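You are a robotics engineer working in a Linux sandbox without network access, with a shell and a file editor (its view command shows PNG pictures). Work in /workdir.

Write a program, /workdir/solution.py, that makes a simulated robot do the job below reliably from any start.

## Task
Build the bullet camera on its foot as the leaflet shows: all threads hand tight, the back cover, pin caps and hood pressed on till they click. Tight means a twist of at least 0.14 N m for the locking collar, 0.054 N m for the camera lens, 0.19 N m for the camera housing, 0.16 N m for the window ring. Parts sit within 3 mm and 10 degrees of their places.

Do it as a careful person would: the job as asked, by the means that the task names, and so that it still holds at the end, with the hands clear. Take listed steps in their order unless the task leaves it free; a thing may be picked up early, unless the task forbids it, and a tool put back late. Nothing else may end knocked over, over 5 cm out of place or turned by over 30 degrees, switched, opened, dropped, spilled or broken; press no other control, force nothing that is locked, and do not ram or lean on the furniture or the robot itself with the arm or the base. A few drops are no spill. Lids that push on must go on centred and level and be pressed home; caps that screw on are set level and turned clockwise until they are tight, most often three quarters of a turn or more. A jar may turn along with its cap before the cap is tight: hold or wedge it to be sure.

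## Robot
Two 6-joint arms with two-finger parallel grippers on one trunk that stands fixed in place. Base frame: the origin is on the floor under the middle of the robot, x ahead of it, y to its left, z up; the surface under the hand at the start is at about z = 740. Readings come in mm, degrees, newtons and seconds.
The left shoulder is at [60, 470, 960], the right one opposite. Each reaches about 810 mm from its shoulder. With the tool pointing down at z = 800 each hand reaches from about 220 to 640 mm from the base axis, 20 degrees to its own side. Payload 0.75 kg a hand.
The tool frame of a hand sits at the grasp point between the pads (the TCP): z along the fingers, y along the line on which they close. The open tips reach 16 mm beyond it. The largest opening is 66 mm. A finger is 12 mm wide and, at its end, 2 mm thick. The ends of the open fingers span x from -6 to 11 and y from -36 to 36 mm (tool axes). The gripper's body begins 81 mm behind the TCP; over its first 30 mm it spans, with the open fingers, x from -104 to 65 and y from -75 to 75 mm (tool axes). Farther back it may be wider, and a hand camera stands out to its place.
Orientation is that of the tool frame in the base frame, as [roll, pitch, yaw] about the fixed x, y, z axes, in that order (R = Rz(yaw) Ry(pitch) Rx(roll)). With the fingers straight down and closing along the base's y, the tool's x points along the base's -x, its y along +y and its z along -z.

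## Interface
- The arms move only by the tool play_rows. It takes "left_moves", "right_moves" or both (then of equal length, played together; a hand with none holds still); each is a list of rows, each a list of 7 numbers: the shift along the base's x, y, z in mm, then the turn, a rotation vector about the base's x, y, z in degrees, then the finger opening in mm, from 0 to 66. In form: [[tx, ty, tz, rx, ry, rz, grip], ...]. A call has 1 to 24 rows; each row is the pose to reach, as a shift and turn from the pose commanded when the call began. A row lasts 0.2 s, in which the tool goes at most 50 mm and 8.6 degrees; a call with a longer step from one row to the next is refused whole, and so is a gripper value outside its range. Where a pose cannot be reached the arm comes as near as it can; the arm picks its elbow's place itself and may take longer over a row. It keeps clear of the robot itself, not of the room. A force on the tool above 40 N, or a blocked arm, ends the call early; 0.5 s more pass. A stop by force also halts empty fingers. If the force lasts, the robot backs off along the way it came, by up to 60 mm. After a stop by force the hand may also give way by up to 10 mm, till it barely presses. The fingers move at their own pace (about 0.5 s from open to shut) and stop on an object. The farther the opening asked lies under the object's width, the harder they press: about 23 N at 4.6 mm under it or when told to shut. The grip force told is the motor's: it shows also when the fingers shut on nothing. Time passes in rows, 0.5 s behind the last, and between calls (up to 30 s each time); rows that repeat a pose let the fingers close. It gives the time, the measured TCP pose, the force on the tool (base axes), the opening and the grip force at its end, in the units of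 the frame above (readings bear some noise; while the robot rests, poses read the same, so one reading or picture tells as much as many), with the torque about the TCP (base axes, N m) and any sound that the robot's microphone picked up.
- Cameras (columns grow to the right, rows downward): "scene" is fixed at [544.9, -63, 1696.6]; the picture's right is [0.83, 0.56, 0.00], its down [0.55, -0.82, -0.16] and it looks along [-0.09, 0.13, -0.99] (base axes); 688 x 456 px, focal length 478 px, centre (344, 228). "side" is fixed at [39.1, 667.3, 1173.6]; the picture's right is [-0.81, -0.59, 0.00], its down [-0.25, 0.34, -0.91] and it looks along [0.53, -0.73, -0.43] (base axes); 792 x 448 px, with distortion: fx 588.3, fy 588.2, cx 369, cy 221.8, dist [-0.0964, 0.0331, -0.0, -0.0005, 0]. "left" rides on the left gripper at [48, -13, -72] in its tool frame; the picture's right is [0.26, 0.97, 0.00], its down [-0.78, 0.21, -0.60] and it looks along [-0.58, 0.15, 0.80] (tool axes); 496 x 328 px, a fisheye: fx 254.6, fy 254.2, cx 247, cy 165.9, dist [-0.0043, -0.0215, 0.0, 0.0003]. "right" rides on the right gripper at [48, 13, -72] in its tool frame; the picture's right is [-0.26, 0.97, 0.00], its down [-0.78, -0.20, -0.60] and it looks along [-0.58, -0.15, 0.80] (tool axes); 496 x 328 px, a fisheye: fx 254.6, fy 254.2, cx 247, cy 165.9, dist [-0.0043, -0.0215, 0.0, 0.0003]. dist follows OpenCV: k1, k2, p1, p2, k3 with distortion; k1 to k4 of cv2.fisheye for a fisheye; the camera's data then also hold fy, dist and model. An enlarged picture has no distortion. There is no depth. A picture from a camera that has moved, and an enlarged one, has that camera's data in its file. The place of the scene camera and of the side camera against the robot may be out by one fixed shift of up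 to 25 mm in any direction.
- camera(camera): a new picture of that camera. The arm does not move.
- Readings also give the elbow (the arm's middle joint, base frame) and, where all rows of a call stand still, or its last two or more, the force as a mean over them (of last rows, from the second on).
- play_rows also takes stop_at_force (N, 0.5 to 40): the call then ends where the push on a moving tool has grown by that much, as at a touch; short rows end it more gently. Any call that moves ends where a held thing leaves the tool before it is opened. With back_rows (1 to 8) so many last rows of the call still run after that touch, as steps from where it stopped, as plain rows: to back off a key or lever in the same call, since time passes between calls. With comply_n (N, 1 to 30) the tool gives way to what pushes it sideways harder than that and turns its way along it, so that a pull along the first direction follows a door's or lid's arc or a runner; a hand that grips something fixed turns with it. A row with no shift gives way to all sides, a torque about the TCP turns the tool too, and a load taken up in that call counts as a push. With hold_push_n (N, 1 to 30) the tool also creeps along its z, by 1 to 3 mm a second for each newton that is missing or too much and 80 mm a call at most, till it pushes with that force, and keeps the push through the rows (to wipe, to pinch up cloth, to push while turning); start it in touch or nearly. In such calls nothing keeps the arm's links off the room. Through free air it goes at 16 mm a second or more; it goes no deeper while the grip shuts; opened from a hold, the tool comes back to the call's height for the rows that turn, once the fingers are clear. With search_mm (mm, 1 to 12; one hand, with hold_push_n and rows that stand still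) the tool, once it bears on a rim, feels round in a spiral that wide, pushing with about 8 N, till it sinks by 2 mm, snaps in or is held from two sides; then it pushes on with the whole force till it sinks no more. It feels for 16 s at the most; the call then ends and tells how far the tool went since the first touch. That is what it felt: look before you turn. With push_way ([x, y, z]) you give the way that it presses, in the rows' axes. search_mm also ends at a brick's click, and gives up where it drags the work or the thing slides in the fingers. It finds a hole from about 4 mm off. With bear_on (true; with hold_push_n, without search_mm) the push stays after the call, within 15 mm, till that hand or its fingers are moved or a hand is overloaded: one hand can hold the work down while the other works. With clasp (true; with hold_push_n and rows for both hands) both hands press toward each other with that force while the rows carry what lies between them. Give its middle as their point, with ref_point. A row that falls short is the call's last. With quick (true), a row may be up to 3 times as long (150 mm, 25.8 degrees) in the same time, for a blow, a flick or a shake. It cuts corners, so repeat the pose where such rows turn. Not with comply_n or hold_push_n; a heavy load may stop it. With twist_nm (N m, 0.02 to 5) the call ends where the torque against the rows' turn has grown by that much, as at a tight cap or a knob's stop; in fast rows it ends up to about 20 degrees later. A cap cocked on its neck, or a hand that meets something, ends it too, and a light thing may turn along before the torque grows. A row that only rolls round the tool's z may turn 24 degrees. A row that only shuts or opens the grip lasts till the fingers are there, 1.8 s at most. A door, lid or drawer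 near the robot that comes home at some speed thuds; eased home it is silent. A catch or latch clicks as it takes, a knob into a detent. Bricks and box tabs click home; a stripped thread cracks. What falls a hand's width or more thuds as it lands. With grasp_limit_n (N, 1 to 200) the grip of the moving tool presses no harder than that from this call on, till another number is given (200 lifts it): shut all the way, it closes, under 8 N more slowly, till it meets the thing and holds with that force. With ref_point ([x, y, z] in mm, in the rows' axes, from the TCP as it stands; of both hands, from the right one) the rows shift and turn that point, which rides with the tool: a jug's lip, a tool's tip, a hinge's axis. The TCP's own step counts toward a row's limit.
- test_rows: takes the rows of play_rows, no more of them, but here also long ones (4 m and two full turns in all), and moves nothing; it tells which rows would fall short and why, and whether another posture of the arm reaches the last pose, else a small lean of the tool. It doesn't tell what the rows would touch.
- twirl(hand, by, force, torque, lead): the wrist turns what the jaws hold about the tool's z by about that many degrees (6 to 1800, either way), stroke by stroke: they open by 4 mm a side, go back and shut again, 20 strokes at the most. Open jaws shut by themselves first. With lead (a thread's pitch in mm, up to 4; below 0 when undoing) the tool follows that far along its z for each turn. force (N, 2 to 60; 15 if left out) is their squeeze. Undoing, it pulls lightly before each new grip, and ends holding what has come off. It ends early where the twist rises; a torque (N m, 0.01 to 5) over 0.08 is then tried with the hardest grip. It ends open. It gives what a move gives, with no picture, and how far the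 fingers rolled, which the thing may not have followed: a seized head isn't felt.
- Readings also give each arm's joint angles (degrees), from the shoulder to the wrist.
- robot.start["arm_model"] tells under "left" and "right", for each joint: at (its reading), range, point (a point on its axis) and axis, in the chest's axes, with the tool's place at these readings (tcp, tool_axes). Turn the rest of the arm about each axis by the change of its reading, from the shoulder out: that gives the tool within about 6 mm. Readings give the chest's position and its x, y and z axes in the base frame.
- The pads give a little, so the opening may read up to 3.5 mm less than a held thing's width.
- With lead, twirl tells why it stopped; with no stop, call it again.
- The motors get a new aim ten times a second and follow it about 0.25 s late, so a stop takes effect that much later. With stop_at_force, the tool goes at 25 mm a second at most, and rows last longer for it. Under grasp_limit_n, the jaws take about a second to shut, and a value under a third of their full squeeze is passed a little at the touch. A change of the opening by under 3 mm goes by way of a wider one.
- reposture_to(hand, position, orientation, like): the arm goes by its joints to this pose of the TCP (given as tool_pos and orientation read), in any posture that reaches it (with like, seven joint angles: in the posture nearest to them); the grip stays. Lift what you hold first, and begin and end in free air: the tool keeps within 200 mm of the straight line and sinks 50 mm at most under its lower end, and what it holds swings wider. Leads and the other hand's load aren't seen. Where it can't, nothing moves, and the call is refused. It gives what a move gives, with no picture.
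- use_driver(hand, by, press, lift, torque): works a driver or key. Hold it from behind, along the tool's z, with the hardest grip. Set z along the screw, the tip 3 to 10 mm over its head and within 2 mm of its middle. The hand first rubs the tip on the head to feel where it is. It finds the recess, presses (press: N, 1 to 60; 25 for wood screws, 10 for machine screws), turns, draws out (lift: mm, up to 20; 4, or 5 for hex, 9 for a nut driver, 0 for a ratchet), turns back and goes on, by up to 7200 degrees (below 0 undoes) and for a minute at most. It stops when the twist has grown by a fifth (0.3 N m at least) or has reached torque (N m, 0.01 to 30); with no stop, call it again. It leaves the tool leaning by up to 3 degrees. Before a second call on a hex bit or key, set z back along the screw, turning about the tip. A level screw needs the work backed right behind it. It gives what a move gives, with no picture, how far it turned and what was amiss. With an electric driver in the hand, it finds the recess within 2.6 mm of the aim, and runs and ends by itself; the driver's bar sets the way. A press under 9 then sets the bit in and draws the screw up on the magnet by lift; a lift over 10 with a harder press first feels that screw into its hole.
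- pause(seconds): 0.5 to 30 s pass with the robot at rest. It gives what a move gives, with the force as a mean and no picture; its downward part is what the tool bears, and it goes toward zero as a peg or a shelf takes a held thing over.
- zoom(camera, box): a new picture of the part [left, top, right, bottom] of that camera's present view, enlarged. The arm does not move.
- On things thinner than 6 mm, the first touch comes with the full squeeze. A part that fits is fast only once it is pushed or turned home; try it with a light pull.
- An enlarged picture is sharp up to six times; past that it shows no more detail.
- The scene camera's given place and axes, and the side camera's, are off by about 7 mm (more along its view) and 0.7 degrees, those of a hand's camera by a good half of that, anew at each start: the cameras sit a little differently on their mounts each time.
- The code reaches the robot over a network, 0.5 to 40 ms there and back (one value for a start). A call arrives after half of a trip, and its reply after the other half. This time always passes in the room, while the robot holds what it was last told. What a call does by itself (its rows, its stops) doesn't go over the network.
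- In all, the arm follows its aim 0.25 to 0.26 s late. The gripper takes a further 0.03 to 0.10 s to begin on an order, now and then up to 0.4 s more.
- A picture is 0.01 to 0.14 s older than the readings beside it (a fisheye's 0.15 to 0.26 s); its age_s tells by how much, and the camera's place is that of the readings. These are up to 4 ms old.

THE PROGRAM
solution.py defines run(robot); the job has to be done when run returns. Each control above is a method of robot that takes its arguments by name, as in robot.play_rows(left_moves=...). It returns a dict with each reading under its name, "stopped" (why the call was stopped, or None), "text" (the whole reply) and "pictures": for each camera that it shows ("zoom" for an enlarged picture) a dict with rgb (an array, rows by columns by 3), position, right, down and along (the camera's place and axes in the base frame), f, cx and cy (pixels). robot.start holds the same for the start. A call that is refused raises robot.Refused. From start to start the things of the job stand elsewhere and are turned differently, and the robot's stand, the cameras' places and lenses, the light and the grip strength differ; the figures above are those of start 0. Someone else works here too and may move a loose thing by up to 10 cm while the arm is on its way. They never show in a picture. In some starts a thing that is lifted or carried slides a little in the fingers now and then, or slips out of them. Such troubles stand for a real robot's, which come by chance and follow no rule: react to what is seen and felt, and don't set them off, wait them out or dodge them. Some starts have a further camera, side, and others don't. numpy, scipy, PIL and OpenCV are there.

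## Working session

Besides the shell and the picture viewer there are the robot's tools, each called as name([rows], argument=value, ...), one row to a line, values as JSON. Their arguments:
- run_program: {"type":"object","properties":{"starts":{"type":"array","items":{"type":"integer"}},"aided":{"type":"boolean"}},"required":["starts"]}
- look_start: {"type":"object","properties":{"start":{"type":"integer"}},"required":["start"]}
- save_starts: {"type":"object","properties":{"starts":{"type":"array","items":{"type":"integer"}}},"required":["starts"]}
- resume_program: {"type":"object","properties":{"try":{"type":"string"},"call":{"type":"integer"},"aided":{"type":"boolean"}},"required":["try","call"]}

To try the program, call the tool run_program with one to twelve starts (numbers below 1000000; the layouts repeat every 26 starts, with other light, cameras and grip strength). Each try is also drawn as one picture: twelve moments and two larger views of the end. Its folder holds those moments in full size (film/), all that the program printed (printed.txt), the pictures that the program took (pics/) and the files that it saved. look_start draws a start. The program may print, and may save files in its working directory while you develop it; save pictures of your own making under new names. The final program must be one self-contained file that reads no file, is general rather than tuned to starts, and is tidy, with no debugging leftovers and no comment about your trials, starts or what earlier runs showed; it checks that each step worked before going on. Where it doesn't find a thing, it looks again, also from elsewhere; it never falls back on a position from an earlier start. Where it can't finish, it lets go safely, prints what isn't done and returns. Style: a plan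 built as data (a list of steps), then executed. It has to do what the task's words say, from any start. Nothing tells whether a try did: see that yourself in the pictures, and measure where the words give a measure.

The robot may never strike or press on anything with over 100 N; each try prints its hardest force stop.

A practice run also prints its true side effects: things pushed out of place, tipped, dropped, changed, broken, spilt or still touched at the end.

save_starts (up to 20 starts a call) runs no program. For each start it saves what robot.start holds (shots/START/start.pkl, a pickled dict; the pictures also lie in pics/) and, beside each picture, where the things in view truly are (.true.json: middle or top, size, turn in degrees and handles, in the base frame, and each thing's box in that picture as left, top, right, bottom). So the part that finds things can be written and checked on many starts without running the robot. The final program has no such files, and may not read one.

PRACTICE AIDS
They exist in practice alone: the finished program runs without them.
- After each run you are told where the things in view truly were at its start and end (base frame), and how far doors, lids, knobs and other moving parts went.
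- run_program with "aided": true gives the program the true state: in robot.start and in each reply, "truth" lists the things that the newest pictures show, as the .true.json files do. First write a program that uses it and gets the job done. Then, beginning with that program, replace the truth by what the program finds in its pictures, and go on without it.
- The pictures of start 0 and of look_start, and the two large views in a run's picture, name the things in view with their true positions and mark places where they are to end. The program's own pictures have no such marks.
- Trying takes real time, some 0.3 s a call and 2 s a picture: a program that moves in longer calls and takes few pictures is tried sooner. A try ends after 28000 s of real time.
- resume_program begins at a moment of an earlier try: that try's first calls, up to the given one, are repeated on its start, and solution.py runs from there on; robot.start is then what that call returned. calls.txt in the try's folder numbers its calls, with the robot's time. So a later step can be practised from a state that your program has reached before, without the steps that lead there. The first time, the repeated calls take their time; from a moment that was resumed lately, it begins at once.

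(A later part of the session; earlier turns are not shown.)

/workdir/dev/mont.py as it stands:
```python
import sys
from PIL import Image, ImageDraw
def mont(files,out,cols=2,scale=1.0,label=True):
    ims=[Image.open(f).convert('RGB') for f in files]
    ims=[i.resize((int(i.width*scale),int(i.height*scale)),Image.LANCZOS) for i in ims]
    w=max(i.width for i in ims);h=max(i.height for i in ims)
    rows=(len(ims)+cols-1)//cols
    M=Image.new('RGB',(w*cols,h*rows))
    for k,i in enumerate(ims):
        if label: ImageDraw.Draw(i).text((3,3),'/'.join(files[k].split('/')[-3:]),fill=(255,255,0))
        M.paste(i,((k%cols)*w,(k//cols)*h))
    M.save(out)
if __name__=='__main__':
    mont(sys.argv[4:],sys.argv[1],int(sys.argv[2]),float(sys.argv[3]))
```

View /tmp/a.png

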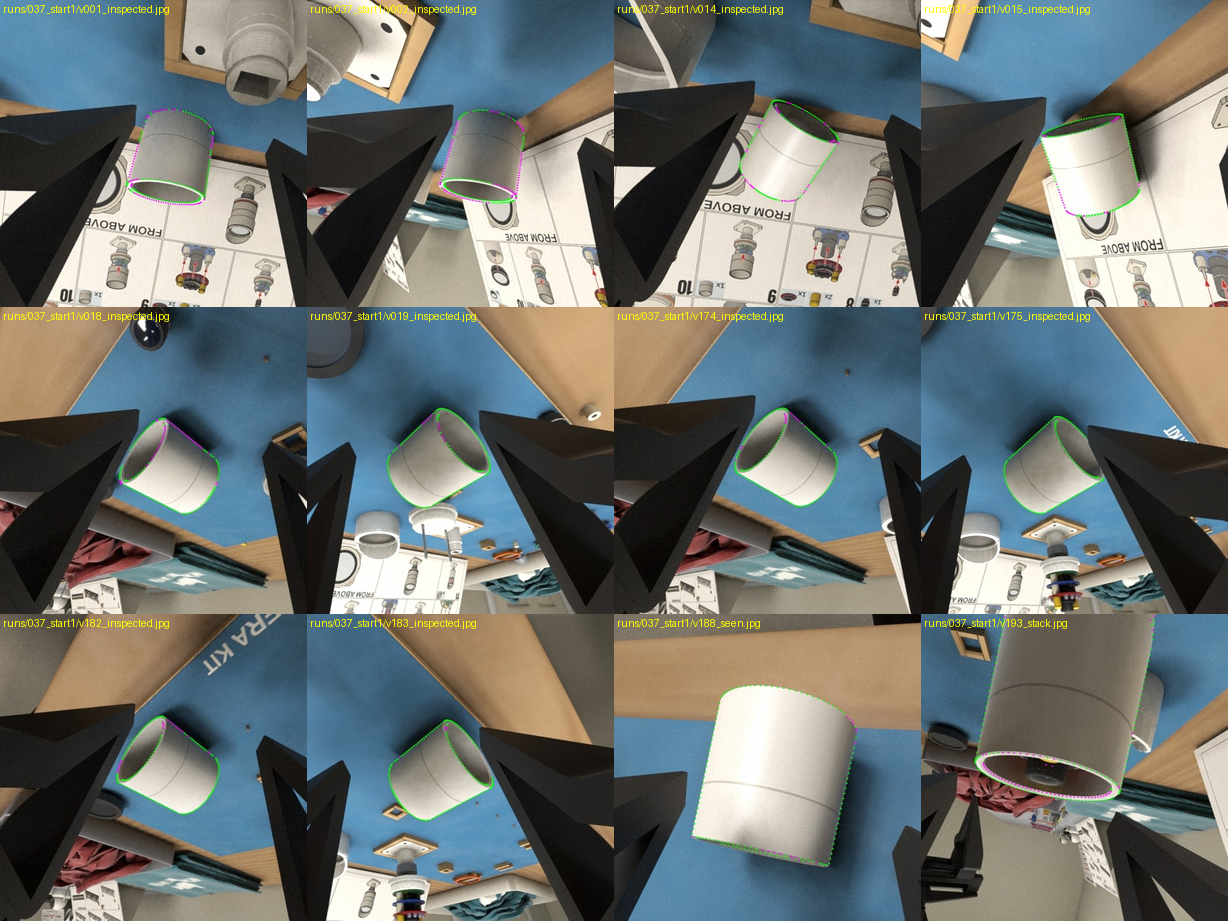

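```bash
cd /workdir; for s in 6 15 18 7; do echo "#### $s"; grep -E "^(found|inspected v[0-9]+|plan|seen v[0-9]+|placed v[0-9]+) spacer|TROUBLE|STOPPED.*force|closed|=====.*spacer" runs/037_start$s/log.txt | sed 's/  */ /g; s/\[ /[/g; s/ \]/]/g' | awk '/=====.*spacer/{on=1} /^found|^inspected/||on' | cut -c1-135 | head -44; done
```

```text
#### 6
found spacer q0.85 [-134. -134. 5.] t0 y0 TRUE -134 -134 -0.5 y10 t0
found spacer q0.81 [65. 292. 6.] t0 y-0 TRUE 65 292 -0.5 y-66 t0
found spacer q0.74 [-198. -255. 6.] t0 y0 TRUE -197 -254 -0.5 y5 t0
found spacer q0.68 [-50. -308. -5.] t86 y-3 TRUE -50 -307 -11.5 y-122 t90
inspected v5 spacer 0.97/0 [0. 0. 0. 0. 0. 0.] at [-196.6 -254.9 0.1] tilt 0.0 TRUE -197 -254 -0.5 y5 t0
inspected v7 spacer 0.64/0 [0. 0. 0. 0. 0. 0.] at [-52.7 -312.1 -5.1] tilt 89.0 TRUE -50 -307 -11.5 y-122 t90
===== 4 spacer t 974.9 call 796 cpu 129 real 1548 rss 252
plan spacer [-134. -134. 5.] tilt 0 cost 4.0 right lean 35 grasp 35 w 9.0 22.0 LAST t 974.9
seen v81 spacer 1.00/0 [-1.1 -1. -0.1 0.6 0.4 0.] at [-135.1 -134.9 -0.1] tilt 0.7 TRUE -134 -134 -0.5 y10 t0
closed 8.1 [-0.45 0.43 -0.66]
TROUBLE the spacer has turned too far in the fingers
plan spacer [-167. 35. 6.] tilt 0 cost 4.1 right lean 35 grasp 35 w 9.0 22.0 LAST t 1099.7
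seen v85 spacer 0.99/0 [-1.3 -1.4 -0.1 0.6 -0.2 0.] at [-168. 33.2 -0.1] tilt 0.6 TRUE -167 33 -0.5 y5 t0
closed 8.1 [1.79 0.1 -0.01]
placed v90 spacer 0.87/147 [-0.1 0.1 1. -0.2 -1.3 0.] at [-0.4 -17.7 69.6] tilt 1.3 TRUE 0 -18 68.5 y-108 t0
===== 5 spacer t 1143.2 call 928 cpu 148 real 1808 rss 252
plan spacer [-197. -255. 6.] tilt 0 cost 4.9 right lean 40 grasp 40 w 9.0 22.0 LAST t 1143.2
seen v92 spacer 0.94/0 [-0.5 0.6 0.5 -0.5 -0.1 -0.] at [-197.1 -254.3 0.6] tilt 0.5 TRUE -197 -254 -0.5 y5 t0
closed 7.8 [0.66 0.82 -0.81]
placed v99 spacer 0.67/159 [-0.5 -0.1 0.8 -0.1 -0.8 0.] at [-0.9 16.6 69.4] tilt 0.8 TRUE -1 17 68.5 y111 t0
closed 43.7 [0.82 -0.64 0.05]
===== 7 spacer t 1233.2 call 1015 cpu 157 real 1920 rss 252
plan spacer [65. 292. 6.] tilt 0 cost 8.1 left lean 45 grasp 45 w 9.0 22.0 LAST t 1233.2
seen v110 spacer 0.83/0 [1.4 0.4 0. 0.1 -0.3 0.] at [66.5 292.8 0.1] tilt 0.3 TRUE 65 292 -0.5 y-66 t0
closed 8.1 [0.6 3.9 -0.39]
placed v115 spacer 0.76/136 [-0.4 0.6 -0.3 1. -0.6 -0.] at [-0.4 -16.5 80.9] tilt 1.1 TRUE 0 -17 81.5 y-116 t0
===== 8 spacer t 1276.8 call 1057 cpu 161 real 1991 rss 252
TROUBLE no hand can take the spacer
TROUBLE no hand can take the spacer
TROUBLE no hand can take the spacer
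TROUBLE no hand can take the spacer
TROUBLE no hand can take the spacer
TROUBLE no hand can take the spacer
#### 15
found spacer q0.80 [83. 29. 6.] t0 y0 TRUE 82 29 -0.5 y133 t0
found spacer q0.71 [-237. 80. -5.] t0 y0 TRUE -237 80 -10.5 y-10 t0
found spacer q0.84 [44. -281. 4.] t90 y-1 TRUE 82 29 -0.5 y133 t0
found spacer q0.57 [-223. 218. -6.] t84 y-4 TRUE -223 218 -11.5 y2 t90
inspected v1 spacer 0.55/0 [0. 0. 0. 0. 0. 0.] at [-238.3 80.3 -9.9] tilt 0.0 TRUE -237 80 -10.5 y-10 t0
inspected v5 spacer 0.00/0 [0. 0. 0. 0. 0. 0.] at [36.3 -282.8 2.] tilt 25.0 TRUE 82 29 -0.5 y133 t0
inspected v7 spacer 0.61/0 [0. 0. 0. 0. 0. 0.] at [-227.3 217.8 -5.1] tilt 90.3 TRUE -223 218 -11.5 y2 t90
found spacer q0.53 [121. 250. -3.] t15 y0 TRUE 120 249 -10.5 y111 t0
inspected v9 spacer 0.90/0 [0. 0. 0. 0. 0. 0.] at [120.3 249.6 -10.] tilt 0.0 TRUE 120 249 -10.5 y111 t0
===== 4 spacer t 601.4 call 451 cpu 72 real 956 rss 257
plan spacer [-238. 80. -4.] tilt 0 cost 3.4 left lean 30 grasp 30 w 9.0 22.0 LAST t 601.4
seen v55 spacer 0.00/0 [0. 0. 0. -0. 0. -0.] at [-238.3 80.3 -9.9] tilt 0.0 TRUE -237 80 -10.5 y-10 t0
seen v55 spacer 0.00/0 [0. 0. 0. -0. -0. 0.] at [-238.3 80.3 -9.9] tilt 0.0 TRUE -237 80 -10.5 y-10 t0
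TROUBLE the spacer is not where it was
found spacer q0.70 [-231. 18. -4.] t0 y0 TRUE -231 18 -10.5 y-11 t0
inspected v56 spacer 0.63/0 [0. 0. 0. 0. 0. 0.] at [-232.1 18.7 -10.] tilt 0.0 TRUE -231 18 -10.5 y-11 t0
plan spacer [-232. 19. -5.] tilt 0 cost 3.6 left lean 30 grasp 30 w 9.0 22.0 LAST t 718.0
seen v58 spacer 0.59/0 [0.9 -0.9 0. 0. -0.4 0.] at [-231.1 17.8 -10.] tilt 0.4 TRUE -231 18 -10.5 y-11 t0
closed 7.8 [-0.83 1.29 0.56]
placed v65 spacer 0.78/156 [0.1 0.1 0.5 -0.3 -0.4 0.] at [-0. -16.9 69.1] tilt 0.5 TRUE 0 -17 68.5 y-62 t0
===== 5 spacer t 762.6 call 567 cpu 98 real 1179 rss 257
plan spacer [120. 250. -4.] tilt 0 cost 7.4 left lean 25 grasp 25 w 9.0 22.0 LAST t 762.6
seen v67 spacer 0.79/0 [0. -0. 0.3 -0.1 -0.4 0.] at [120.4 249.6 -9.7] tilt 0.4 TRUE 120 249 -10.5 y111 t0
closed 8.1 [0.31 0.33 -0.14]
placed v72 spacer 0.86/146 [0. 0.1 0.3 -0.2 -1.3 -0.] at [0.7 17.3 68.9] tilt 1.3 TRUE 0 17 68.5 y92 t0
closed 43.6 [-0.19 0.72 -0.15]
===== 7 spacer t 866.0 call 676 cpu 109 real 1323 rss 257
plan spacer [83. 29. 6.] tilt 0 cost 11.8 left lean 45 grasp 45 w 9.0 22.0 LAST t 866.0
seen v83 spacer 0.71/0 [0.2 -0.7 -0.4 -0.3 -0.2 -0.] at [82.7 28.2 -0.3] tilt 0.3 TRUE 82 29 -0.5 y133 t0
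closed 7.8 [-0.46 1.15 -0.43]
placed v88 spacer 0.64/157 [-0.6 0.1 0.4 0.1 -0.7 -0.] at [-0.8 -16.9 81.6] tilt 0.7 TRUE -1 -17 81.5 y-155 t0
===== 8 spacer t 916.4 call 723 cpu 116 real 1396 rss 257
plan spacer [-222. 218. -5.] tilt 90 cost 15.3 left lean 35 grasp 55 w 9.0 22.0 LAST t 916.4
seen v90 spacer 0.86/0 [-1.2 -0.3 -0.7 0. -1.1 -0.6] at [-228.5 217.6 -5.8] tilt 89.2 TRUE -223 218 -11.5 y2 t90
closed 7.5 [-0.45 -0.87 -0.52]
placed v97 spacer 0.77/130 [-0.8 -0. 0.7 1.7 -1.3 -0.] at [-0.6 18.9 81.9] tilt 2.2 TRUE 0 17 81.5 y-111 t180
closed 14.6 [-0.15 -0.21 0.05]
closed 43.2 [1.79 -2.53 0.83]
closed 7.8 [-0.12 -0.53 -0.39]
closed 7.8 [-0.21 -0.46 0.78]
closed 7.8 [0.02 -0.26 -0.3]
closed 55.1 [0.05 -0.53 0.58]
closed 54.3 [0.67 -0.19 0.41]
closed 60.8 [-0.62 -0.96 -0.32]
#### 18
found spacer q0.78 [83. 34. 6.] t0 y-0 TRUE 82 34 -0.5 y167 t0
found spacer q0.68 [-37. -324. -5.] t0 y1 TRUE -37 -323 -10.5 y42 t0
found spacer q0.60 [118. -122. -4.] t0 y-0 TRUE 117 -121 -10.5 y69 t0
found spacer q0.50 [-200. -52. 2.] t88 y1 TRUE 82 34 -0.5 y167 t0
inspected v3 spacer 0.45/0 [0. 0. 0. 0. 0. 0.] at [-38.5 -325. -10.] tilt 0.0 TRUE -37 -323 -10.5 y42 t0
inspected v5 spacer 0.84/0 [0. 0. 0. 0. 0. 0.] at [118.1 -121.4 -9.9] tilt 0.0 TRUE 117 -121 -10.5 y69 t0
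inspected v7 spacer 0.10/0 [0. 0. 0. 0. 0. 0.] at [-195.7 -45.4 4.7] tilt 89.6 TRUE 82 34 -0.5 y167 t0
found spacer q0.47 [121. 17. -5.] t94 y3 TRUE 120 17 -11.5 y-3 t90
found spacer q0.45 [-200. 62. 4.] t83 y2 TRUE 82 34 -0.5 y167 t0
inspected v9 spacer 0.72/0 [0. 0. 0. 0. 0. 0.] at [115.6 17.3 -5.8] tilt 90.4 TRUE 120 17 -11.5 y-3 t90
inspected v11 spacer 0.00/0 [0. 0. 0. 0. 0. 0.] at [-209.7 64.4 4.6] tilt 90.0 TRUE 82 34 -0.5 y167 t0
found spacer q0.67 [-36. -324. -4.] t0 y-0 TRUE -37 -323 -10.5 y42 t0
inspected v13 spacer 0.39/0 [0. 0. 0. 0. 0. 0.] at [-37.4 -322.3 -10.] tilt 0.0 TRUE -37 -323 -10.5 y42 t0
found spacer q0.52 [-200. -53. 2.] t90 y15 TRUE 82 34 -0.5 y167 t0
inspected v15 spacer 0.00/0 [0. 0. 0. 0. 0. 0.] at [-196.1 -56.3 4.6] tilt 89.8 TRUE 82 34 -0.5 y167 t0
found spacer q0.51 [-200. 60. 3.] t89 y-1 TRUE 82 34 -0.5 y167 t0
inspected v17 spacer 0.09/0 [0. 0. 0. 0. 0. 0.] at [-201.2 65.9 4.9] tilt 89.0 TRUE 82 34 -0.5 y167 t0
found spacer q0.42 [161. 264. -2.] t96 y4 TRUE 82 34 -0.5 y167 t0
inspected v19 spacer 0.40/0 [0. 0. 0. 0. 0. 0.] at [165.3 271.4 -5.] tilt 94.0 TRUE 82 34 -0.5 y167 t0
found spacer q0.67 [-37. -324. -5.] t0 y-1 TRUE -37 -323 -10.5 y42 t0
inspected v21 spacer 0.41/0 [0. 0. 0. 0. 0. 0.] at [-39. -324.5 -10.] tilt 0.0 TRUE -37 -323 -10.5 y42 t0
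found spacer q0.56 [-200. -51. 2.] t93 y13 TRUE 82 34 -0.5 y167 t0
inspected v23 spacer 0.00/0 [0. 0. 0. 0. 0. 0.] at [-210.4 -47.3 4.6] tilt 90.0 TRUE 82 34 -0.5 y167 t0
found spacer q0.46 [-200. 60. 3.] t87 y1 TRUE 82 34 -0.5 y167 t0
inspected v25 spacer 0.13/0 [0. 0. 0. 0. 0. 0.] at [-200.8 66.9 4.5] tilt 91.1 TRUE 82 34 -0.5 y167 t0
found spacer q0.46 [-199. -9. 3.] t90 y-12 TRUE 82 34 -0.5 y167 t0
inspected v27 spacer 0.00/0 [0. 0. 0. 0. 0. 0.] at [-207.9 -11.8 4.6] tilt 90.0 TRUE 82 34 -0.5 y167 t0
found spacer q0.68 [-37. -325. -4.] t0 y0 TRUE -37 -323 -10.5 y42 t0
inspected v89 spacer 0.37/0 [0. 0. 0. 0. 0. 0.] at [-38.1 -322.9 -10.] tilt 0.0 TRUE -37 -323 -10.5 y42 t0
found spacer q0.53 [-200. 61. 3.] t87 y-1 TRUE -169 85 11.5 y-132 t1
inspected v91 spacer 0.11/0 [0. 0. 0. 0. 0. 0.] at [-201. 66.9 4.6] tilt 91.8 TRUE -169 85 11.5 y-132 t1
found spacer q0.49 [-200. -52. 2.] t91 y2 TRUE -169 85 11.5 y-132 t1
inspected v93 spacer 0.00/0 [0. 0. 0. 0. 0. 0.] at [-207.5 -47.8 4.6] tilt 90.0 TRUE -169 85 11.5 y-132 t1
found spacer q0.47 [-200. -9. 3.] t94 y16 TRUE -169 85 11.5 y-132 t1
inspected v95 spacer 0.00/0 [0. 0. 0. 0. 0. 0.] at [-207.6 -12. 4.6] tilt 90.0 TRUE -169 85 11.5 y-132 t1
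===== 4 spacer t 1402.0 call 1047 cpu 214 real 2021 rss 257
plan spacer [-165. 85. 5.] tilt 0 cost 2.3 right lean 15 grasp 15 w 9.0 22.0 LAST t 1402.0
seen v115 spacer 0.99/0 [2. -0.5 -0.2 0.5 -0.4 0.] at [-162.8 84.9 -0.2] tilt 0.7 TRUE -163 85 -0.5 y-132 t0
STOPPED stopped in row 2 (right hand): the force on the tool passed its limit at 40 N (the readings are from after the stop); the comma
TROUBLE the right arm was stopped
found spacer q0.69 [-37. -325. -4.] t0 y-0 TRUE -37 -323 -10.5 y42 t0
inspected v116 spacer 0.38/0 [0. 0. 0. 0. 0. 0.] at [-38. -323. -10.] tilt 0.0 TRUE -37 -323 -10.5 y42 t0
found spacer q0.51 [-200. -52. 2.] t92 y2 TRUE -169 85 11.5 y-132 t1
inspected v118 spacer 0.00/0 [0. 0. 0. 0. 0. 0.] at [-206.9 -48.8 4.6] tilt 90.0 TRUE -169 85 11.5 y-132 t1
#### 7
found spacer q0.71 [-130. -217. 6.] t0 y0 TRUE -130 -217 -0.5 y-131 t0
found spacer q0.79 [132. -270. -3.] t25 y0 TRUE -130 -217 -0.5 y-131 t0
found spacer q0.61 [-182. 89. 5.] t0 y1 TRUE -182 89 -0.5 y-143 t0
found spacer q0.52 [-243. -17. -4.] t0 y-0 TRUE -243 -16 -10.5 y-96 t0
inspected v5 spacer 0.43/0 [0. 0. 0. 0. 0. 0.] at [-130.8 -220. -0.] tilt 0.0 TRUE -130 -217 -0.5 y-131 t0
inspected v9 spacer 0.00/0 [0. 0. 0. 0. 0. 0.] at [134.5 -273.9 -8.] tilt 25.0 TRUE -130 -217 -0.5 y-131 t0
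inspected v11 spacer 0.94/0 [0. 0. 0. 0. 0. 0.] at [-183. 88. -0.1] tilt 0.0 TRUE -182 89 -0.5 y-143 t0
inspected v13 spacer 0.70/0 [0. 0. 0. 0. 0. 0.] at [-244.5 -16.8 -10.] tilt 0.0 TRUE -243 -16 -10.5 y-96 t0
found spacer q0.47 [-200. 53. 3.] t91 y15 TRUE -182 89 -0.5 y-143 t0
found spacer q0.46 [-199. -9. 3.] t91 y11 TRUE -243 -16 -10.5 y-96 t0
inspected v15 spacer 0.00/0 [0. 0. 0. 0. 0. 0.] at [-203.5 58.1 4.6] tilt 90.0 TRUE -182 89 -0.5 y-143 t0
inspected v17 spacer 0.00/0 [0. 0. 0. 0. 0. 0.] at [-210.6 -6.3 4.6] tilt 90.0 TRUE -243 -16 -10.5 y-96 t0
found spacer q0.45 [-55. 339. -4.] t0 y0 TRUE -55 339 -10.5 y132 t0
found spacer q0.43 [-200. -59. 4.] t88 y13 TRUE -243 -16 -10.5 y-96 t0
inspected v19 spacer 0.88/0 [0. 0. 0. 0. 0. 0.] at [-54.2 340. -10.] tilt 0.0 TRUE -55 339 -10.5 y132 t0
inspected v21 spacer 0.00/0 [0. 0. 0. 0. 0. 0.] at [-199.8 -49.1 4.6] tilt 90.0 TRUE -243 -16 -10.5 y-96 t0
found spacer q0.42 [140. 182. -3.] t97 y8 TRUE -55 339 -10.5 y132 t0
inspected v23 spacer 0.00/0 [0. 0. 0. 0. 0. 0.] at [139.6 187.9 -5.4] tilt 90.0 TRUE -55 339 -10.5 y132 t0
found spacer q0.74 [-130. -217. 6.] t0 y0 TRUE -130 -217 -0.5 y-131 t0
inspected v25 spacer 0.54/0 [0. 0. 0. 0. 0. 0.] at [-132.3 -210.8 -0.1] tilt 0.0 TRUE -130 -217 -0.5 y-131 t0
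===== 4 spacer t 807.4 call 570 cpu 147 real 1261 rss 259
plan spacer [-183. 88. 5.] tilt 0 cost 3.4 left lean 30 grasp 30 w 9.0 22.0 LAST t 807.4
seen v73 spacer 0.57/0 [0.3 0.1 0.1 0.3 -0.2 0.] at [-182.8 88.1 0.] tilt 0.3 TRUE -182 89 -0.5 y-143 t0
closed 7.7 [0.21 0.65 -0.9]
placed v80 spacer 0.73/150 [-0.2 0. 0.3 -0.1 -0.1 -0.] at [0.5 -17.6 68.9] tilt 0.1 TRUE 0 -18 68.5 y119 t0
===== 5 spacer t 854.6 call 612 cpu 153 real 1322 rss 259
plan spacer [-54. 340. -4.] tilt 0 cost 3.0 left lean 25 grasp 25 w 9.0 22.0 LAST t 854.6
seen v82 spacer 0.49/0 [-1.3 -1.1 0.4 0.4 -0. 0.] at [-55.5 338.9 -9.6] tilt 0.4 TRUE -55 339 -10.5 y132 t0
closed 7.7 [0.47 -0.26 0.15]
placed v91 spacer 0.84/146 [0.1 0.2 0.4 -0.3 -1.1 -0.] at [1. 16.4 69.] tilt 1.2 TRUE 1 16 68.5 y-10 t0
closed 43.5 [0.3 0.49 0.07]
===== 7 spacer t 945.1 call 704 cpu 163 real 1425 rss 259
plan spacer [-245. -17. -5.] tilt 0 cost 3.6 left lean 30 grasp 30 w 9.0 22.0 LAST t 945.1
seen v100 spacer 0.64/0 [0.2 0.2 0.2 -0.1 -0.1 0.] at [-244.3 -16.6 -9.8] tilt 0.1 TRUE -243 -16 -10.5 y-96 t0
closed 7.7 [0.5 0.18 -0.78]
placed v107 spacer 0.65/144 [-0.7 -0.2 0.1 0.3 0.2 -0.] at [0.1 -17.5 81.3] tilt 0.3 TRUE 0 -18 81.5 y-154 t0
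===== 8 spacer t 992.5 call 749 cpu 169 real 1489 rss 259
plan spacer [-132. -211. 5.] tilt 0 cost 4.6 right lean 40 grasp 40 w 9.0 22.0 LAST t 992.5
seen v109 spacer 0.17/0 [-1. -5.3 0.4 -0. 0. -0.] at [-133.4 -216.2 0.4] tilt 0.0 TRUE -130 -217 -0.5 y-131 t0
seen v109 spacer 0.83/0 [0.1 -8.9 1.5 -0.1 -0.3 -0.] at [-132.2 -219.8 1.5] tilt 0.4 TRUE -130 -217 -0.5 y-131 t0
plan spacer [-132. -220. 7.] tilt 0 cost 4.6 right lean 40 grasp 40 w 9.0 22.0 LAST t 999.4
seen v110 spacer 0.74/0 [-0.1 -0.2 0. -0. -0.2 0.] at [-132.4 -220. 1.5] tilt 0.5 TRUE -130 -217 -0.5 y-131 t0
plan spacer [-132. -220. 7.] tilt 1 cost 4.6 right lean 40 grasp 40 w 9.0 22.0 LAST t 1023.9
seen v111 spacer 0.64/0 [-2.6 -1. -0.2 -0.1 -0. -0.] at [-135. -220.9 1.3] tilt 0.6 TRUE -132 -218 -0.5 y-136 t0
```

```bash
cd /workdir; python dev/mont.py /tmp/a.png 4 0.62 runs/037_start18/v003* runs/037_start18/v004* runs/037_start18/v013* runs/037_start18/v115* runs/037_start7/v005* runs/037_start7/v006* runs/037_start7/v025* runs/037_start7/v026* runs/037_start7/v109* runs/037_start7/v110* runs/037_start7/v111* runs/037_start6/v007*; sed -n '/===== 8 spacer/,$p' runs/037_start7/log.txt | grep -v ^checked | head -50 | cut -c1-150
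```

```text
===== 8 spacer t 992.5 call 749 cpu 169 real 1489 rss 259
plan spacer [-132. -211.    5.] tilt 0 cost 4.6 right lean 40 grasp 40 w 9.0 22.0 LAST t 992.5
sight right 0.76 109 [ 0.9  -0.51 -0.74 -0.09  0.26 -0.06]
seen v109 spacer 0.17/0 [-1.  -5.3  0.4 -0.   0.  -0. ] at [-133.4 -216.2    0.4] tilt 0.0 TRUE -130 -217 -0.5 y-131 t0
seen v109 spacer 0.83/0 [ 0.1 -8.9  1.5 -0.1 -0.3 -0. ] at [-132.2 -219.8    1.5] tilt 0.4 TRUE -130 -217 -0.5 y-131 t0
plan spacer [-132. -220.    7.] tilt 0 cost 4.6 right lean 40 grasp 40 w 9.0 22.0 LAST t 999.4
sight right 0.79 114 [ 0.93 -0.41 -0.72 -0.07  0.17 -0.06]
seen v110 spacer 0.74/0 [-0.1 -0.2  0.  -0.  -0.2  0. ] at [-132.4 -220.     1.5] tilt 0.5 TRUE -130 -217 -0.5 y-131 t0
unsettled [ 1.46 -0.06  1.58]
plan spacer [-132. -220.    7.] tilt 1 cost 4.6 right lean 40 grasp 40 w 9.0 22.0 LAST t 1023.9
sight right 0.79 109 [ 0.87 -0.35 -0.49 -0.11  0.15 -0.05]
seen v111 spacer 0.64/0 [-2.6 -1.  -0.2 -0.1 -0.  -0. ] at [-135.  -220.9    1.3] tilt 0.6 TRUE -132 -218 -0.5 y-136 t0
unsettled [ 1.7  -1.65  1.65]
plan spacer [-135. -221.    7.] tilt 1 cost 4.6 right lean 39 grasp 40 w 9.0 22.0 LAST t 1043.8
sight right 0.33 362 [ 1.16  0.19  0.65 -0.04  0.01 -0.17]
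seen v112 spacer 0.08/0 [-1.9 -0.4  0.1 -0.1  0.  -0. ] at [-136.8 -221.3    1.4] tilt 0.6 TRUE -132 -218 -0.5 y-136 t0
seen v112 spacer 0.88/0 [0.6 9.3 0.2 0.4 0.2 0. ] at [-134.4 -211.6    1.4] tilt 0.4 TRUE -132 -218 -0.5 y-136 t0
plan spacer [-134. -212.    7.] tilt 0 cost 4.6 right lean 40 grasp 40 w 9.0 22.0 LAST t 1055.3
sight right 0.81 113 [ 0.81 -0.43 -0.47 -0.17  0.14 -0.09]
seen v113 spacer 0.84/0 [-0.3 -8.5 -0.1 -0.1 -0.1 -0. ] at [-134.7 -220.1    1.3] tilt 0.4 TRUE -132 -218 -0.5 y-136 t0
plan spacer [-135. -220.    7.] tilt 0 cost 4.6 right lean 40 grasp 40 w 9.0 22.0 LAST t 1067.0
sight right 0.79 115 [ 0.67 -0.26 -0.46 -0.13  0.1  -0.14]
seen v114 spacer 0.71/0 [ 0.2 -0.5 -0.2 -0.1 -0.  -0. ] at [-134.5 -220.6    1.1] tilt 0.5 TRUE -132 -218 -0.5 y-136 t0
unsettled [ 0.86 -0.09  1.85]
plan spacer [-135. -221.    7.] tilt 0 cost 4.6 right lean 40 grasp 40 w 9.0 22.0 LAST t 1086.9
sight right 0.8 112 [ 0.74 -0.26 -0.36 -0.12  0.1  -0.1 ]
seen v115 spacer 0.72/0 [-0.1 -0.2 -0.1 -0.1 -0.  -0. ] at [-134.6 -220.8    1. ] tilt 0.5 TRUE -132 -218 -0.5 y-136 t0
unsettled [0.5  0.16 1.66]
plan spacer [-135. -221.    7.] tilt 1 cost 4.6 right lean 35 grasp 35 w 9.0 22.0 LAST t 1106.7
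sight right 0.78 101 [ 0.71 -0.11 -0.55 -0.1   0.11 -0.14]
seen v116 spacer 0.77/0 [ 0.3 -0.8 -0.2 -0.2 -0.  -0. ] at [-134.3 -221.6    0.8] tilt 0.6 TRUE -132 -218 -0.5 y-136 t0
STOPPED stopped in row 2 (right hand): the force on the tool passed its limit at 46 N (the readings are from after the stop); the commanded pose is no
TROUBLE the right arm was stopped
sight left 0.78 965 [-0.07 -0.54 -0.07  0.01  0.06 -0.07]
sight left 0.79 1007 [-0.49 -0.83 -0.09  0.07 -0.04 -0.07]
sight left 0.82 1161 [-0.24 -0.07  0.38  0.06 -0.07 -0.12]
sight left 0.94 362 [-0.67 -0.01  0.05  0.02 -0.01 -0.05]
sight left 0.84 454 [-0.67  0.15  0.32 -0.09  0.01 -0.06]
sight left 0.81 625 [-0.64 -0.74  0.3   0.01 -0.   -0.14]
sight left 0.83 833 [-0.98 -0.93  0.07  0.06 -0.07 -0.03]
sight left 0.8 821 [-0.5  -0.44 -0.14  0.02  0.05 -0.04]
sight left 0.71 438 [-0.82 -0.07  0.11 -0.07 -0.09 -0.08]
sight right 0.72 547 [-0.1   0.92  0.29 -0.06 -0.01 -0.01]
sight right 0.76 846 [-1.83 -0.77  0.57 -0.1   0.04 -0.05]
sight right 0.6 1186 [-1.28 -1.52  0.09 -0.01  0.24 -0.02]
sight right 0.86 183 [-1.13  0.06 -0.04  0.08  0.03 -0.13]
sight right 0.67 438 [-0.52 -0.53  0.27 -0.08  0.05 -0.02]
sight right 0.56 567 [-0.75 -0.09  0.69 -0.14  0.06 -0.03]
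sight right 0.61 803 [-1.47 -1.98 -0.25 -0.03  0.08 -0.02]
sight right 0.73 760 [-1.3   1.89  0.7  -0.06 -0.06 -0.06]
```

View /tmp/a.png

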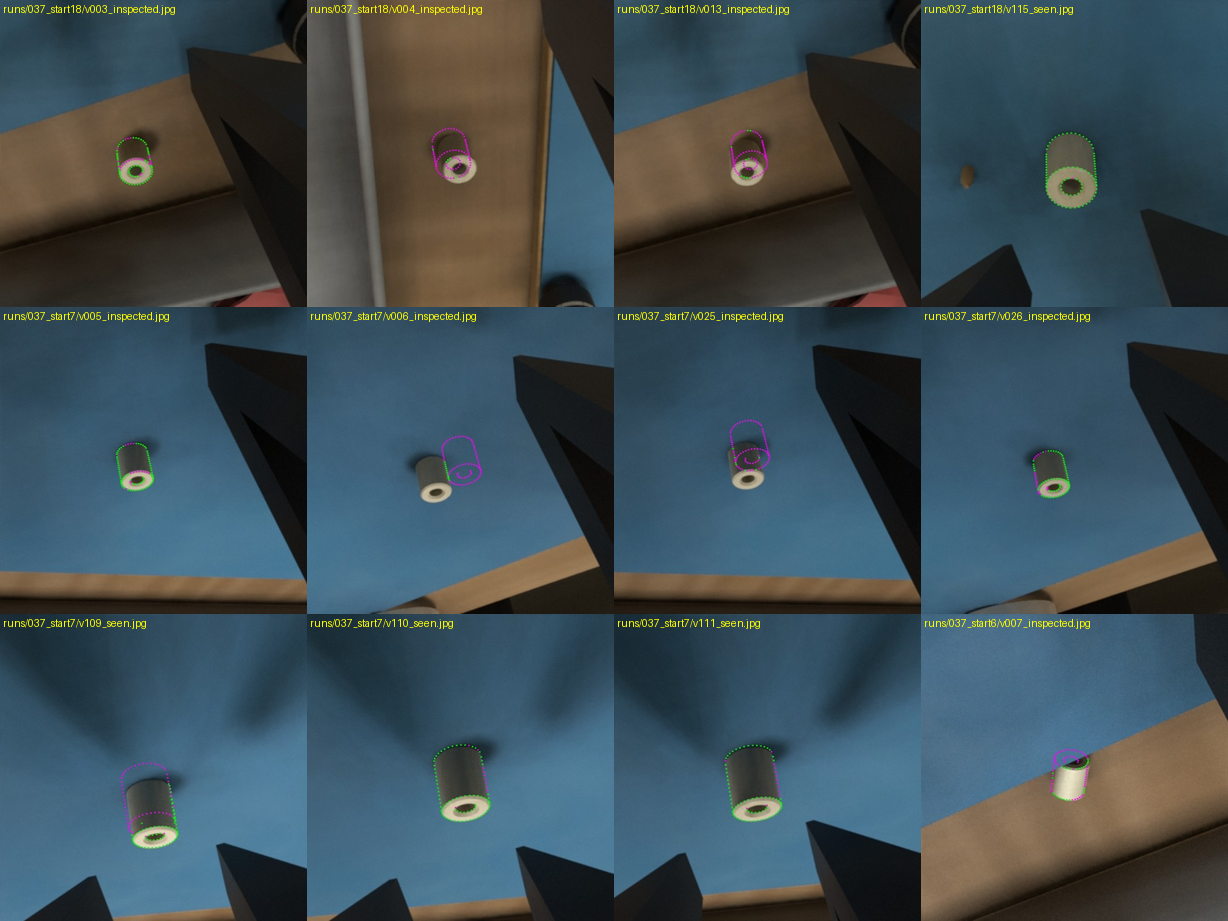

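```bash
cd /workdir; cat src/f_calibration.py; cat dev/replay.py; for s in 7 18; do echo "## $s"; grep -m22 ^sight runs/037_start$s/log.txt | sed 's/  */ /g' | tail -13; done
```

```text
# ---------------------------------------------------------------- where a hand truly is

def cross_matrix(v):
    return np.cross(np.eye(3), v)


def carried(offset):
    """Turns a nudge about one origin into the same nudge about an origin that lies offset from it."""
    A = np.eye(6)
    A[:3, 3:] = -np.radians(cross_matrix(offset))
    return A


def spread(sigmas, T, about):
    """Covariance of a nudge of T, from spreads along and about the axes of another pose."""
    A = carried(T[:3, 3] - about[:3, 3]) @ np.kron(np.eye(2), about[:3, :3])
    return A @ np.diag(np.square(sigmas)) @ A.T


def locate(view, shape, doubt, search=0.0, reaches=(7, 5, 4, 3, 2.5, 2, 2)):
    """The pose of the view's camera, from a shape that stands at the origin of the view's frame."""
    A = carried(-view.T[:3, 3])
    found = fit(shape, [view], pose(), A @ doubt @ A.T, search, reaches=reaches)
    return Fit(inv(found.T) @ view.T, found.share, found.count, A.T @ found.weight @ A)


class Calibration:
    """Maps joint readings to true poses in the kit's frame, and learns from what the camera sees.

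    The errors are: joint offsets, joint flex under load, the shoulder's place, the camera's mount.
    """

    SPREAD = np.array([1.2, 0.8, 0.8, 2.5, 2.0, 2.0] + [0.01, 0.06, 0.1, 0.4, 0.4, 0.01]
                      + [25, 25, 6, 0.6, 0.6, 3] + [4, 4, 6, 0.5, 0.5, 0.5])
    UNMODELLED = np.diag([0.35, 0.35, 0.35, 0.1, 0.1, 0.1]) ** 2

    def __init__(self, side, shoulder, mount):
        self.side, self.shoulder, self.mount0 = side, shoulder, mount
        self.errors = np.zeros(24)
        self.covariance = np.diag(self.SPREAD ** 2)
        self.sightings = []
        self.mounts_seen = []

    @property
    def base(self):
        return nudged(self.shoulder, self.errors[12:18])

    @property
    def mount(self):
        return nudged(self.mount0, self.errors[18:])

    def bend(self, q):
        return self.errors[:6] + self.errors[6:12] * loads(q, self.side)

    def tool(self, q):
        return self.base @ forward(q + self.bend(q), self.side)[0]

    def joints(self, T):
        q = inverse(inv(self.base) @ T, self.side)
        return q - self.bend(q - self.errors[:6])

    def camera(self, q):
        """The camera's pose and how it moves with each error."""
        T, axes, places = forward(q + self.bend(q), self.side)
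        base = self.base
        T, axes, places = base @ T, axes @ base[:3, :3].T, apply(base, places)
        C = T @ self.mount
        joints = np.c_[np.radians(np.cross(axes, C[:3, 3] - places)), axes].T
        return C, np.hstack([joints, joints * loads(q, self.side), carried(C[:3, 3] - base[:3, 3]),
                             np.kron(np.eye(2), T[:3, :3])])

    def doubt(self, q):
        J = self.camera(q)[1]
        return J @ self.covariance @ J.T + self.UNMODELLED

    def learn(self, q=None, C=None, weight=None):
        """Take in a camera pose that was seen at readings q, and solve again."""
        if q is not None:
            weight = np.linalg.inv(np.linalg.inv(weight + 1e-6 * np.eye(6)) + self.UNMODELLED)
            self.sightings = self.sightings[:12] + self.sightings[12:][-24:] + [(q, C, weight)]
        for _ in range(3 if len(self.sightings) < 6 else 1):
            stiff, pull = np.diag(self.SPREAD ** -2.0), -self.errors / self.SPREAD ** 2
            for mount, weight in self.mounts_seen:
                stiff[18:, 18:] += weight
                pull[18:] += weight @ gap(self.mount, mount)
            for i, (q, seen, weight) in enumerate(self.sightings):
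                C, J = self.camera(q)
                miss = gap(C, seen)
                if i < len(self.sightings) - 1:
                    weight = weight / (1 + miss @ weight @ miss / 25)
                stiff += J.T @ weight @ J
                pull += J.T @ weight @ miss
            self.covariance = np.linalg.inv(stiff)
            self.errors = self.errors + self.covariance @ pull
"""replay.py RUNDIR [cur] : run that try's solution (or the present one) on its recorded replies, in /tmp/rp_startN"""
import sys,os,pickle,glob,cv2,shutil
class End(BaseException): pass
class Replay:
    class Refused(Exception): pass
    def __init__(s,d,hook=None):
        s.d=d; s.calls=[]; s.i=0; s.hook=hook
        with open(d+'/calls.pkl','rb') as h:
            while True:
                try: s.calls.append(pickle.load(h))
                except EOFError: break
        s.files=[f for f in sorted(glob.glob(d+'/pics/*.png'),key=lambda f:int(os.path.basename(f).split('_')[0])) if '/000_' not in f]
        s.start=s.fill(0,pickle.load(open(d+'/start.pkl','rb')))
    def fill(s,n,r):
        r=dict(r); r['pictures']={c:dict(p) for c,p in r['pictures'].items()}
        for c,p in r['pictures'].items():
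            f=s.files.pop(0) if n else f'{s.d}/pics/000_{c}.png'; assert c in f,(n,c,f); p['rgb']=cv2.imread(f)[...,::-1].copy()
        return r
    def __getattr__(s,name):
        def call(**kw):
            if s.i>=len(s.calls): raise End('end of record')
            n,nm,k,r=s.calls[s.i]; s.i+=1
            if nm!=name: raise End(f'call {n}: {name} instead of {nm}')
            if s.hook: s.hook(n)
            return s.fill(n,r)
        return call
def module(d,cur=False):
    import types
    w='/tmp/rp_start'+d.split('start')[-1]; shutil.rmtree(w,True); os.makedirs(w); os.chdir(w)
    f='/workdir/solution.py' if cur else d+'/solution.py'; m=types.ModuleType('sol'); sys.modules['sol']=m
    exec(compile(open(f).read(),f,'exec'),m.__dict__); return m
if __name__=='__main__':
    d='/workdir/runs/'+sys.argv[1]; m=module(d,len(sys.argv)>2)
    try: m.run(Replay(d))
    except End as e: print(e)
## 7
sight right 0.82 565 [-0.15 2.48 0. -3.05 -3.98 4.52]
sight right 0.77 887 [-1.74 -7.59 0.49 -0.34 0.2 0.29]
sight right 0.61 1738 [ 2.76 -2.89 0.57 0.02 0.23 -0.15]
sight right 0.85 184 [ 4.51 -0.99 2.79 0.34 -0.53 -0.03]
sight right 0.79 455 [-0.16 2.09 0.16 -0.04 -0.05 0.12]
sight right 0.73 588 [-0.12 0.92 -0.23 -0.08 -0.02 0.11]
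sight right 0.69 1127 [-1.43 -2.97 -0.23 -0.32 0.06 -0. ]
sight right 0.81 1138 [-0.52 1.29 0.39 0.35 -0.22 -0.02]
sight right 0.75 1197 [-1.61 -2.71 -0.09 -0.02 0.12 0.03]
sight left 0.78 396 [-0.13 -0.23 -0.09 0.03 0.04 -0.06]
sight right 0.78 102 [ 2.78 0.35 -1.01 -0.16 -0.76 -0.02]
sight right 0.81 90 [ 1.29 2.02 0.19 0.04 -0.16 0.19]
sight right 0.49 124 [-0.9 -0.82 -0.59 -0.07 0.21 -0.02]
## 18
sight right 0.7 489 [ 5.68 2.02 10.09 -0.63 4.03 -4.08]
sight right 0.72 744 [-1.12 -0.69 2.47 0.14 0.65 0.19]
sight right 0.65 1743 [ 1.05 -2.75 1.4 -0.02 0.22 -0.1 ]
sight right 0.88 181 [ 2.79 -0.03 1.18 0.44 -0.29 -0.06]
sight right 0.82 459 [ 0.01 0.99 0.34 -0.06 -0.01 0.03]
sight right 0.74 670 [-0.23 0.4 0.49 -0.07 -0. 0.12]
sight right 0.69 995 [-1.39 -1.05 -0.3 -0.19 0.12 0.1 ]
sight right 0.8 1152 [ 0.47 1.27 -0.59 0.21 -0.25 -0.06]
sight right 0.73 1205 [-1.45 -1.14 0.18 0.12 0.12 0.13]
sight right 0.61 339 [ 1.09 -1.43 -1.65 -0.24 0.03 0.01]
sight left 0.58 244 [-0.25 -1.39 0.76 0.56 -0.11 0. ]
sight right 0.88 84 [ 2.01 -0.62 -0.27 -0.08 -0.21 0.29]
sight right 0.72 193 [-1.1 2.13 -0.26 -0.07 0.04 -0.16]
```

```bash
cd /workdir; cat src/d_vision.py
```

```text
# ---------------------------------------------------------------- fitting shapes to pictures

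def camera_pose(picture):
    U, _, V = np.linalg.svd(np.array([picture[k] for k in ("right", "down", "along")]).T)
    return pose(picture["position"], U @ V)


def project(lens, points):
    """Pixels of points that are given in the camera's frame."""
    x, y, z = np.moveaxis(points, -1, 0)
    if lens.get("model") == "fisheye":
        r = np.hypot(x, y) + 1e-9
        a = np.arctan2(r, z)
        scale = a * (1 + sum(k * a ** (2 * i + 2) for i, k in enumerate(lens["dist"]))) / r
    else:
        scale = 1 / np.maximum(z, 1e-3)
    return np.stack([lens["f"] * x * scale + lens["cx"],
                     lens.get("fy", lens["f"]) * y * scale + lens["cy"]], -1) - PIXEL_CENTRE


PIXEL_CENTRE, FINE = 0.5, 64                # pictures are kept as whole numbers, in steps of 1 / FINE
PALETTE = {
    "mat": [(105, 155, 183), (68, 106, 130)], "wood": [(185, 147, 104), (125, 96, 64)],
    "white": [(235, 230, 215), (150, 146, 135), (150, 168, 175)], "dark": [(35, 37, 38), (72, 74, 74), (58, 72, 84)],
    "yellow": [(220, 195, 70), (140, 115, 30)], "orange": [(220, 130, 70), (150, 80, 40)],
    "red": [(160, 60, 62), (200, 125, 130)], "green": [(60, 130, 70), (120, 165, 120)],
    "blue": [(50, 70, 150), (120, 128, 195)],
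}
COLOURS = list(PALETTE)


def tint(rgb):
    r, g, b = np.moveaxis(np.log(rgb, dtype=np.float32), -1, 0)
    return np.stack([r - b, 2.5 * g - 1.25 * (r + b), 0.5 * g], -1)


def colour_map(rgb):
    """For each pixel, the index of the nearest colour of the palette, with the mat as the light's gauge."""
    rgb = cv2.GaussianBlur(rgb + np.float32(10), (0, 0), 0.7)
    r, g, b = np.moveaxis(rgb, -1, 0)
    mat = rgb[(b > 1.4 * r) & (b > 1.05 * g) & (g > 1.2 * r) & (b > 110)]
    if len(mat) > 3000:
        rgb = rgb * (PALETTE["mat"][0] / np.median(mat, 0))
    names, samples = zip(*[(i, sample) for i, name in enumerate(COLOURS) for sample in PALETTE[name]])
    colours = np.take(np.uint8(names), cdist(tint(rgb).reshape(-1, 3), tint(samples)).argmin(1)).reshape(r.shape)
    fringes = cv2.morphologyEx(np.uint8(colours == COLOURS.index("white")), cv2.MORPH_TOPHAT, np.ones((4, 4)))
    return np.where(fringes, COLOURS.index("mat"), colours)


class View:
    """A picture, the pose of its camera, and the shapes (with poses) that may hide things in it."""

    def __init__(self, picture, T, screens=()):
        self.lens = {k: v for k, v in picture.items() if k != "rgb"}
        self.rgb = picture["rgb"]
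        self.T = T
        self.screens = list(screens)
        self.slop = 0.001, 0.001            # how far the camera may be off, across and along the line of sight
        self.image = np.int16(cv2.GaussianBlur(np.sqrt(self.rgb.astype(np.float32) + 20) * 20, (0, 0), 0.7) * FINE)
        self.fields = {}

    def colours(self):
        return colour_map(self.rgb)

    def pixels(self, points):
        return project(self.lens, apply(inv(self.T), points))

    def within(self, pixels, margin=3):
        size = np.array(self.rgb.shape[1::-1])
        lit = norm(pixels - size / 2, axis=-1) < 0.53 * size[0] if self.lens.get("model") == "fisheye" else True
        return lit & ((pixels > margin) & (pixels < size - 1 - margin)).all(-1)

    def shows(self, points):
        """Which of the points lie in the picture with no screen before them."""
        shown = self.within(self.pixels(points))
        for screen, at in self.screens:
            shown[shown] = ~screen.hides(apply(inv(at), points[shown]), apply(inv(at), self.T[:3, 3]))
        return shown

    def scale(self, point):
        """Pixels to a mm at that point."""
        return self.lens["f"] / norm(point - self.T[:3, 3])

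    def sample(self, image, pixels):
        flat = pixels.reshape(len(pixels), -1, 2).astype(np.float32)
        values = cv2.remap(image, flat, None, cv2.INTER_LINEAR, borderMode=cv2.BORDER_REPLICATE)
        return np.float32(values.reshape(*pixels.shape[:-1], -1))

    def field(self, blur):
        """Edge strength by direction (as a doubled angle), spread over about blur pixels."""
        if blur not in self.fields:
            image = cv2.GaussianBlur(np.float32(self.image) / FINE, (0, 0), 0.5 * blur)
            gx, gy = (cv2.Scharr(image, -1, *d) * (np.hypot(0.5 * blur, 1.0) / 12.8) for d in ((1, 0), (0, 1)))
            xx, yy, xy = (gx * gx).sum(2), (gy * gy).sum(2), (gx * gy).sum(2)
            total = xx + yy
            peak = cv2.dilate(total, np.ones((2 * int(1.5 * blur) + 1,) * 2, np.uint8))
            self.fields[blur] = np.int16(FINE ** 2 * np.dstack([xx - yy, 2 * xy]) / (np.sqrt(total * peak) + 14 ** 2)[..., None])
        return self.fields[blur]

    def edges_of(self, shape, T, others=()):
        """The shape's edge points that show in this picture: places, tangents (shape frame), tags."""
        eye = apply(inv(T), self.T[:3, 3])
        points, tangents, out, tags = shape.outline(eye)
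        keep = np.flatnonzero(self.within(self.pixels(apply(T, points))))
        for screen, at in [(shape, T), *others, *self.screens]:
            if len(keep):
                loose = points[keep] + 0.1 * out[keep] + 0.3 * unit(eye - points[keep])
                keep = keep[~screen.hides(apply(inv(at) @ T, loose), apply(inv(at), self.T[:3, 3]))]
        return points[keep], tangents[keep], tags[keep]

    def normals(self, points, tangents):
        pixels = self.pixels(points)
        along = unit(self.pixels(points + 0.05 * tangents) - pixels)
        return pixels, along[:, ::-1] * (1, -1)

    def offsets(self, pixels, normals, reach):
        """How far along its normal each point has an edge of the picture, and how clear that is."""
        steps = np.arange(-int(reach) - 2, int(reach) + 3, dtype=float)
        sideways = normals[:, ::-1] * (1, -1)
        grid = pixels[:, None] + steps[:, None] * normals[:, None]
        rows = [self.sample(self.image, grid + k * sideways[:, None]) / FINE for k in (-1.5, 0, 1.5)]
        profile = sum(rows) / 3
        across = norm(profile[:, 2:] - profile[:, :-2], axis=2)
        lengthwise = norm(rows[2] - rows[0], axis=2)[:, 2:-2] / 1.5
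        left, mid, right = across[:, :-2], across[:, 1:-1], across[:, 2:]
        strength = np.maximum(mid - 1.2 * lengthwise, 0) * (mid >= left) * (mid > right)
        clear = strength / (strength + 14) * (strength > 4)
        best = (clear * np.exp(-1.5 * (steps[2:-2] / reach) ** 2)).argmax(1)
        pick = np.arange(len(pixels)), best
        fine = 0.5 * (left - right)[pick] / np.minimum((left - 2 * mid + right)[pick], -1e-6)
        return steps[2:-2][best] + np.clip(fine, -0.5, 0.5), clear[pick]


@dataclass
class Fit:
    T: np.ndarray
    share: float = 0.0                      # of the visible edge points, how many lie on edges
    count: int = 0
    weight: np.ndarray = None               # information that the pictures give on a nudge of T
    shifts: np.ndarray = None               # how far the shape seems off T in each picture


def edge_scores(view, pixels, normals, shifts, blur):
    """How well the points lie on edges of the picture after each of the shifts."""
    doubled = np.c_[normals[:, 0] ** 2 - normals[:, 1] ** 2, 2 * normals[:, 0] * normals[:, 1]]
    values = (view.sample(view.field(blur), pixels[:, None] + shifts) * doubled[:, None]).sum(2) / FINE ** 2
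    return np.maximum(values, -0.2).mean(0)


def best_shift(view, pixels, normals, reach):
    """The shift in the picture, of reach pixels at most, that lays the points best on edges."""
    blur = 1.5 if reach < 20 else 2.5 if reach < 45 else 4.0
    stride = max(1, len(pixels) // 160)
    pixels, normals = pixels[::stride], normals[::stride]
    ticks = np.arange(-(reach // blur), reach // blur + 1) * blur
    shifts = np.stack(np.meshgrid(ticks, ticks), -1).reshape(-1, 2)
    shifts = shifts[norm(shifts, axis=1) <= reach + 0.1]
    scores = edge_scores(view, pixels, normals, shifts, blur) - 0.04 * (norm(shifts, axis=1) / max(reach, 1)) ** 2
    return shifts[scores.argmax()], scores.max()


def edge_equations(view, T, points, tangents, reach, search):
    """What one picture says of a nudge of T: normal equations, and how many points lie on edges."""
    points = apply(T, points)
    pixels, normals = view.normals(points, tangents @ T[:3, :3].T)
    if reach is None:
        shift, _ = best_shift(view, pixels, normals, min(90, search * view.scale(points.mean(0))))
        offsets, trust, good = normals @ shift, np.full(len(points), 0.3), 0
    else:
        offsets, clear = view.offsets(pixels, normals, reach)
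        trust = clear / (1 + (offsets / (0.35 * reach)) ** 2) ** 2 / (0.5 * reach) ** 2
        good = ((clear > 0) & (np.abs(offsets) < 1.3)).sum()
    slope = ((view.pixels(points + 0.01 * np.eye(3)[:, None]) - pixels) * normals).sum(2).T * 100
    J = np.c_[slope, np.radians(np.cross(points - T[:3, 3], slope))]
    trust = trust * min(1.0, 150 / len(points)) * 2
    return J.T @ (J * trust[:, None]), J.T @ (offsets * trust), good


def fit(shape, views, T, sigma, search=0.0, others=(), prior=None, reaches=(7, 5, 4, 3, 2.5, 2, 2)):
    """Move the shape from pose T till its edges lie on those of the pictures.

    sigma (spreads or a covariance) tells how sure the prior pose (T unless given) is along and about
    the outer axes; search is how far, in mm, the shape may lie from T across the line of sight.
    """
    prior = T if prior is None else prior
    stiff = np.linalg.inv(sigma if np.ndim(sigma) == 2 else np.diag(np.square(sigma)))
    shifts = np.zeros((len(views), 3))
    for i, reach in enumerate((None,) * (search > 0) + tuple(reaches)):
        if i < 2 or i % 3 == 0:
            edges = [view.edges_of(shape, pose(shift) @ T, others)[:2] for view, shift in zip(views, shifts)]
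        weight, pull, good, count, kept = np.zeros((6, 6)), np.zeros(6), 0, 0, []
        for view, shift, (points, tangents) in zip(views, shifts, edges):
            if len(points) >= 6:
                W, p, hits = edge_equations(view, pose(shift) @ T, points, tangents, reach, search)
                along = np.outer(*[unit(T[:3, 3] - view.T[:3, 3])] * 2)
                firm = (np.eye(3) - along) / view.slop[0] ** 2 + along / view.slop[1] ** 2
                give, rest = np.linalg.inv(W[:3, :3] + firm), p[:3] - firm @ shift
                weight += W - W[:, :3] @ give @ W[:3]
                pull += p - W[:, :3] @ give @ rest
                good, count = good + hits, count + len(points)
                kept.append((shift, give, rest, W[:3]))
        step = np.linalg.solve(weight + stiff, pull + stiff @ gap(T, prior))
        for shift, give, rest, W in kept:
            shift += give @ (rest - W @ step)
        T = nudged(T, step)
    return Fit(T, good / max(count, 1), count, weight, shifts)
```

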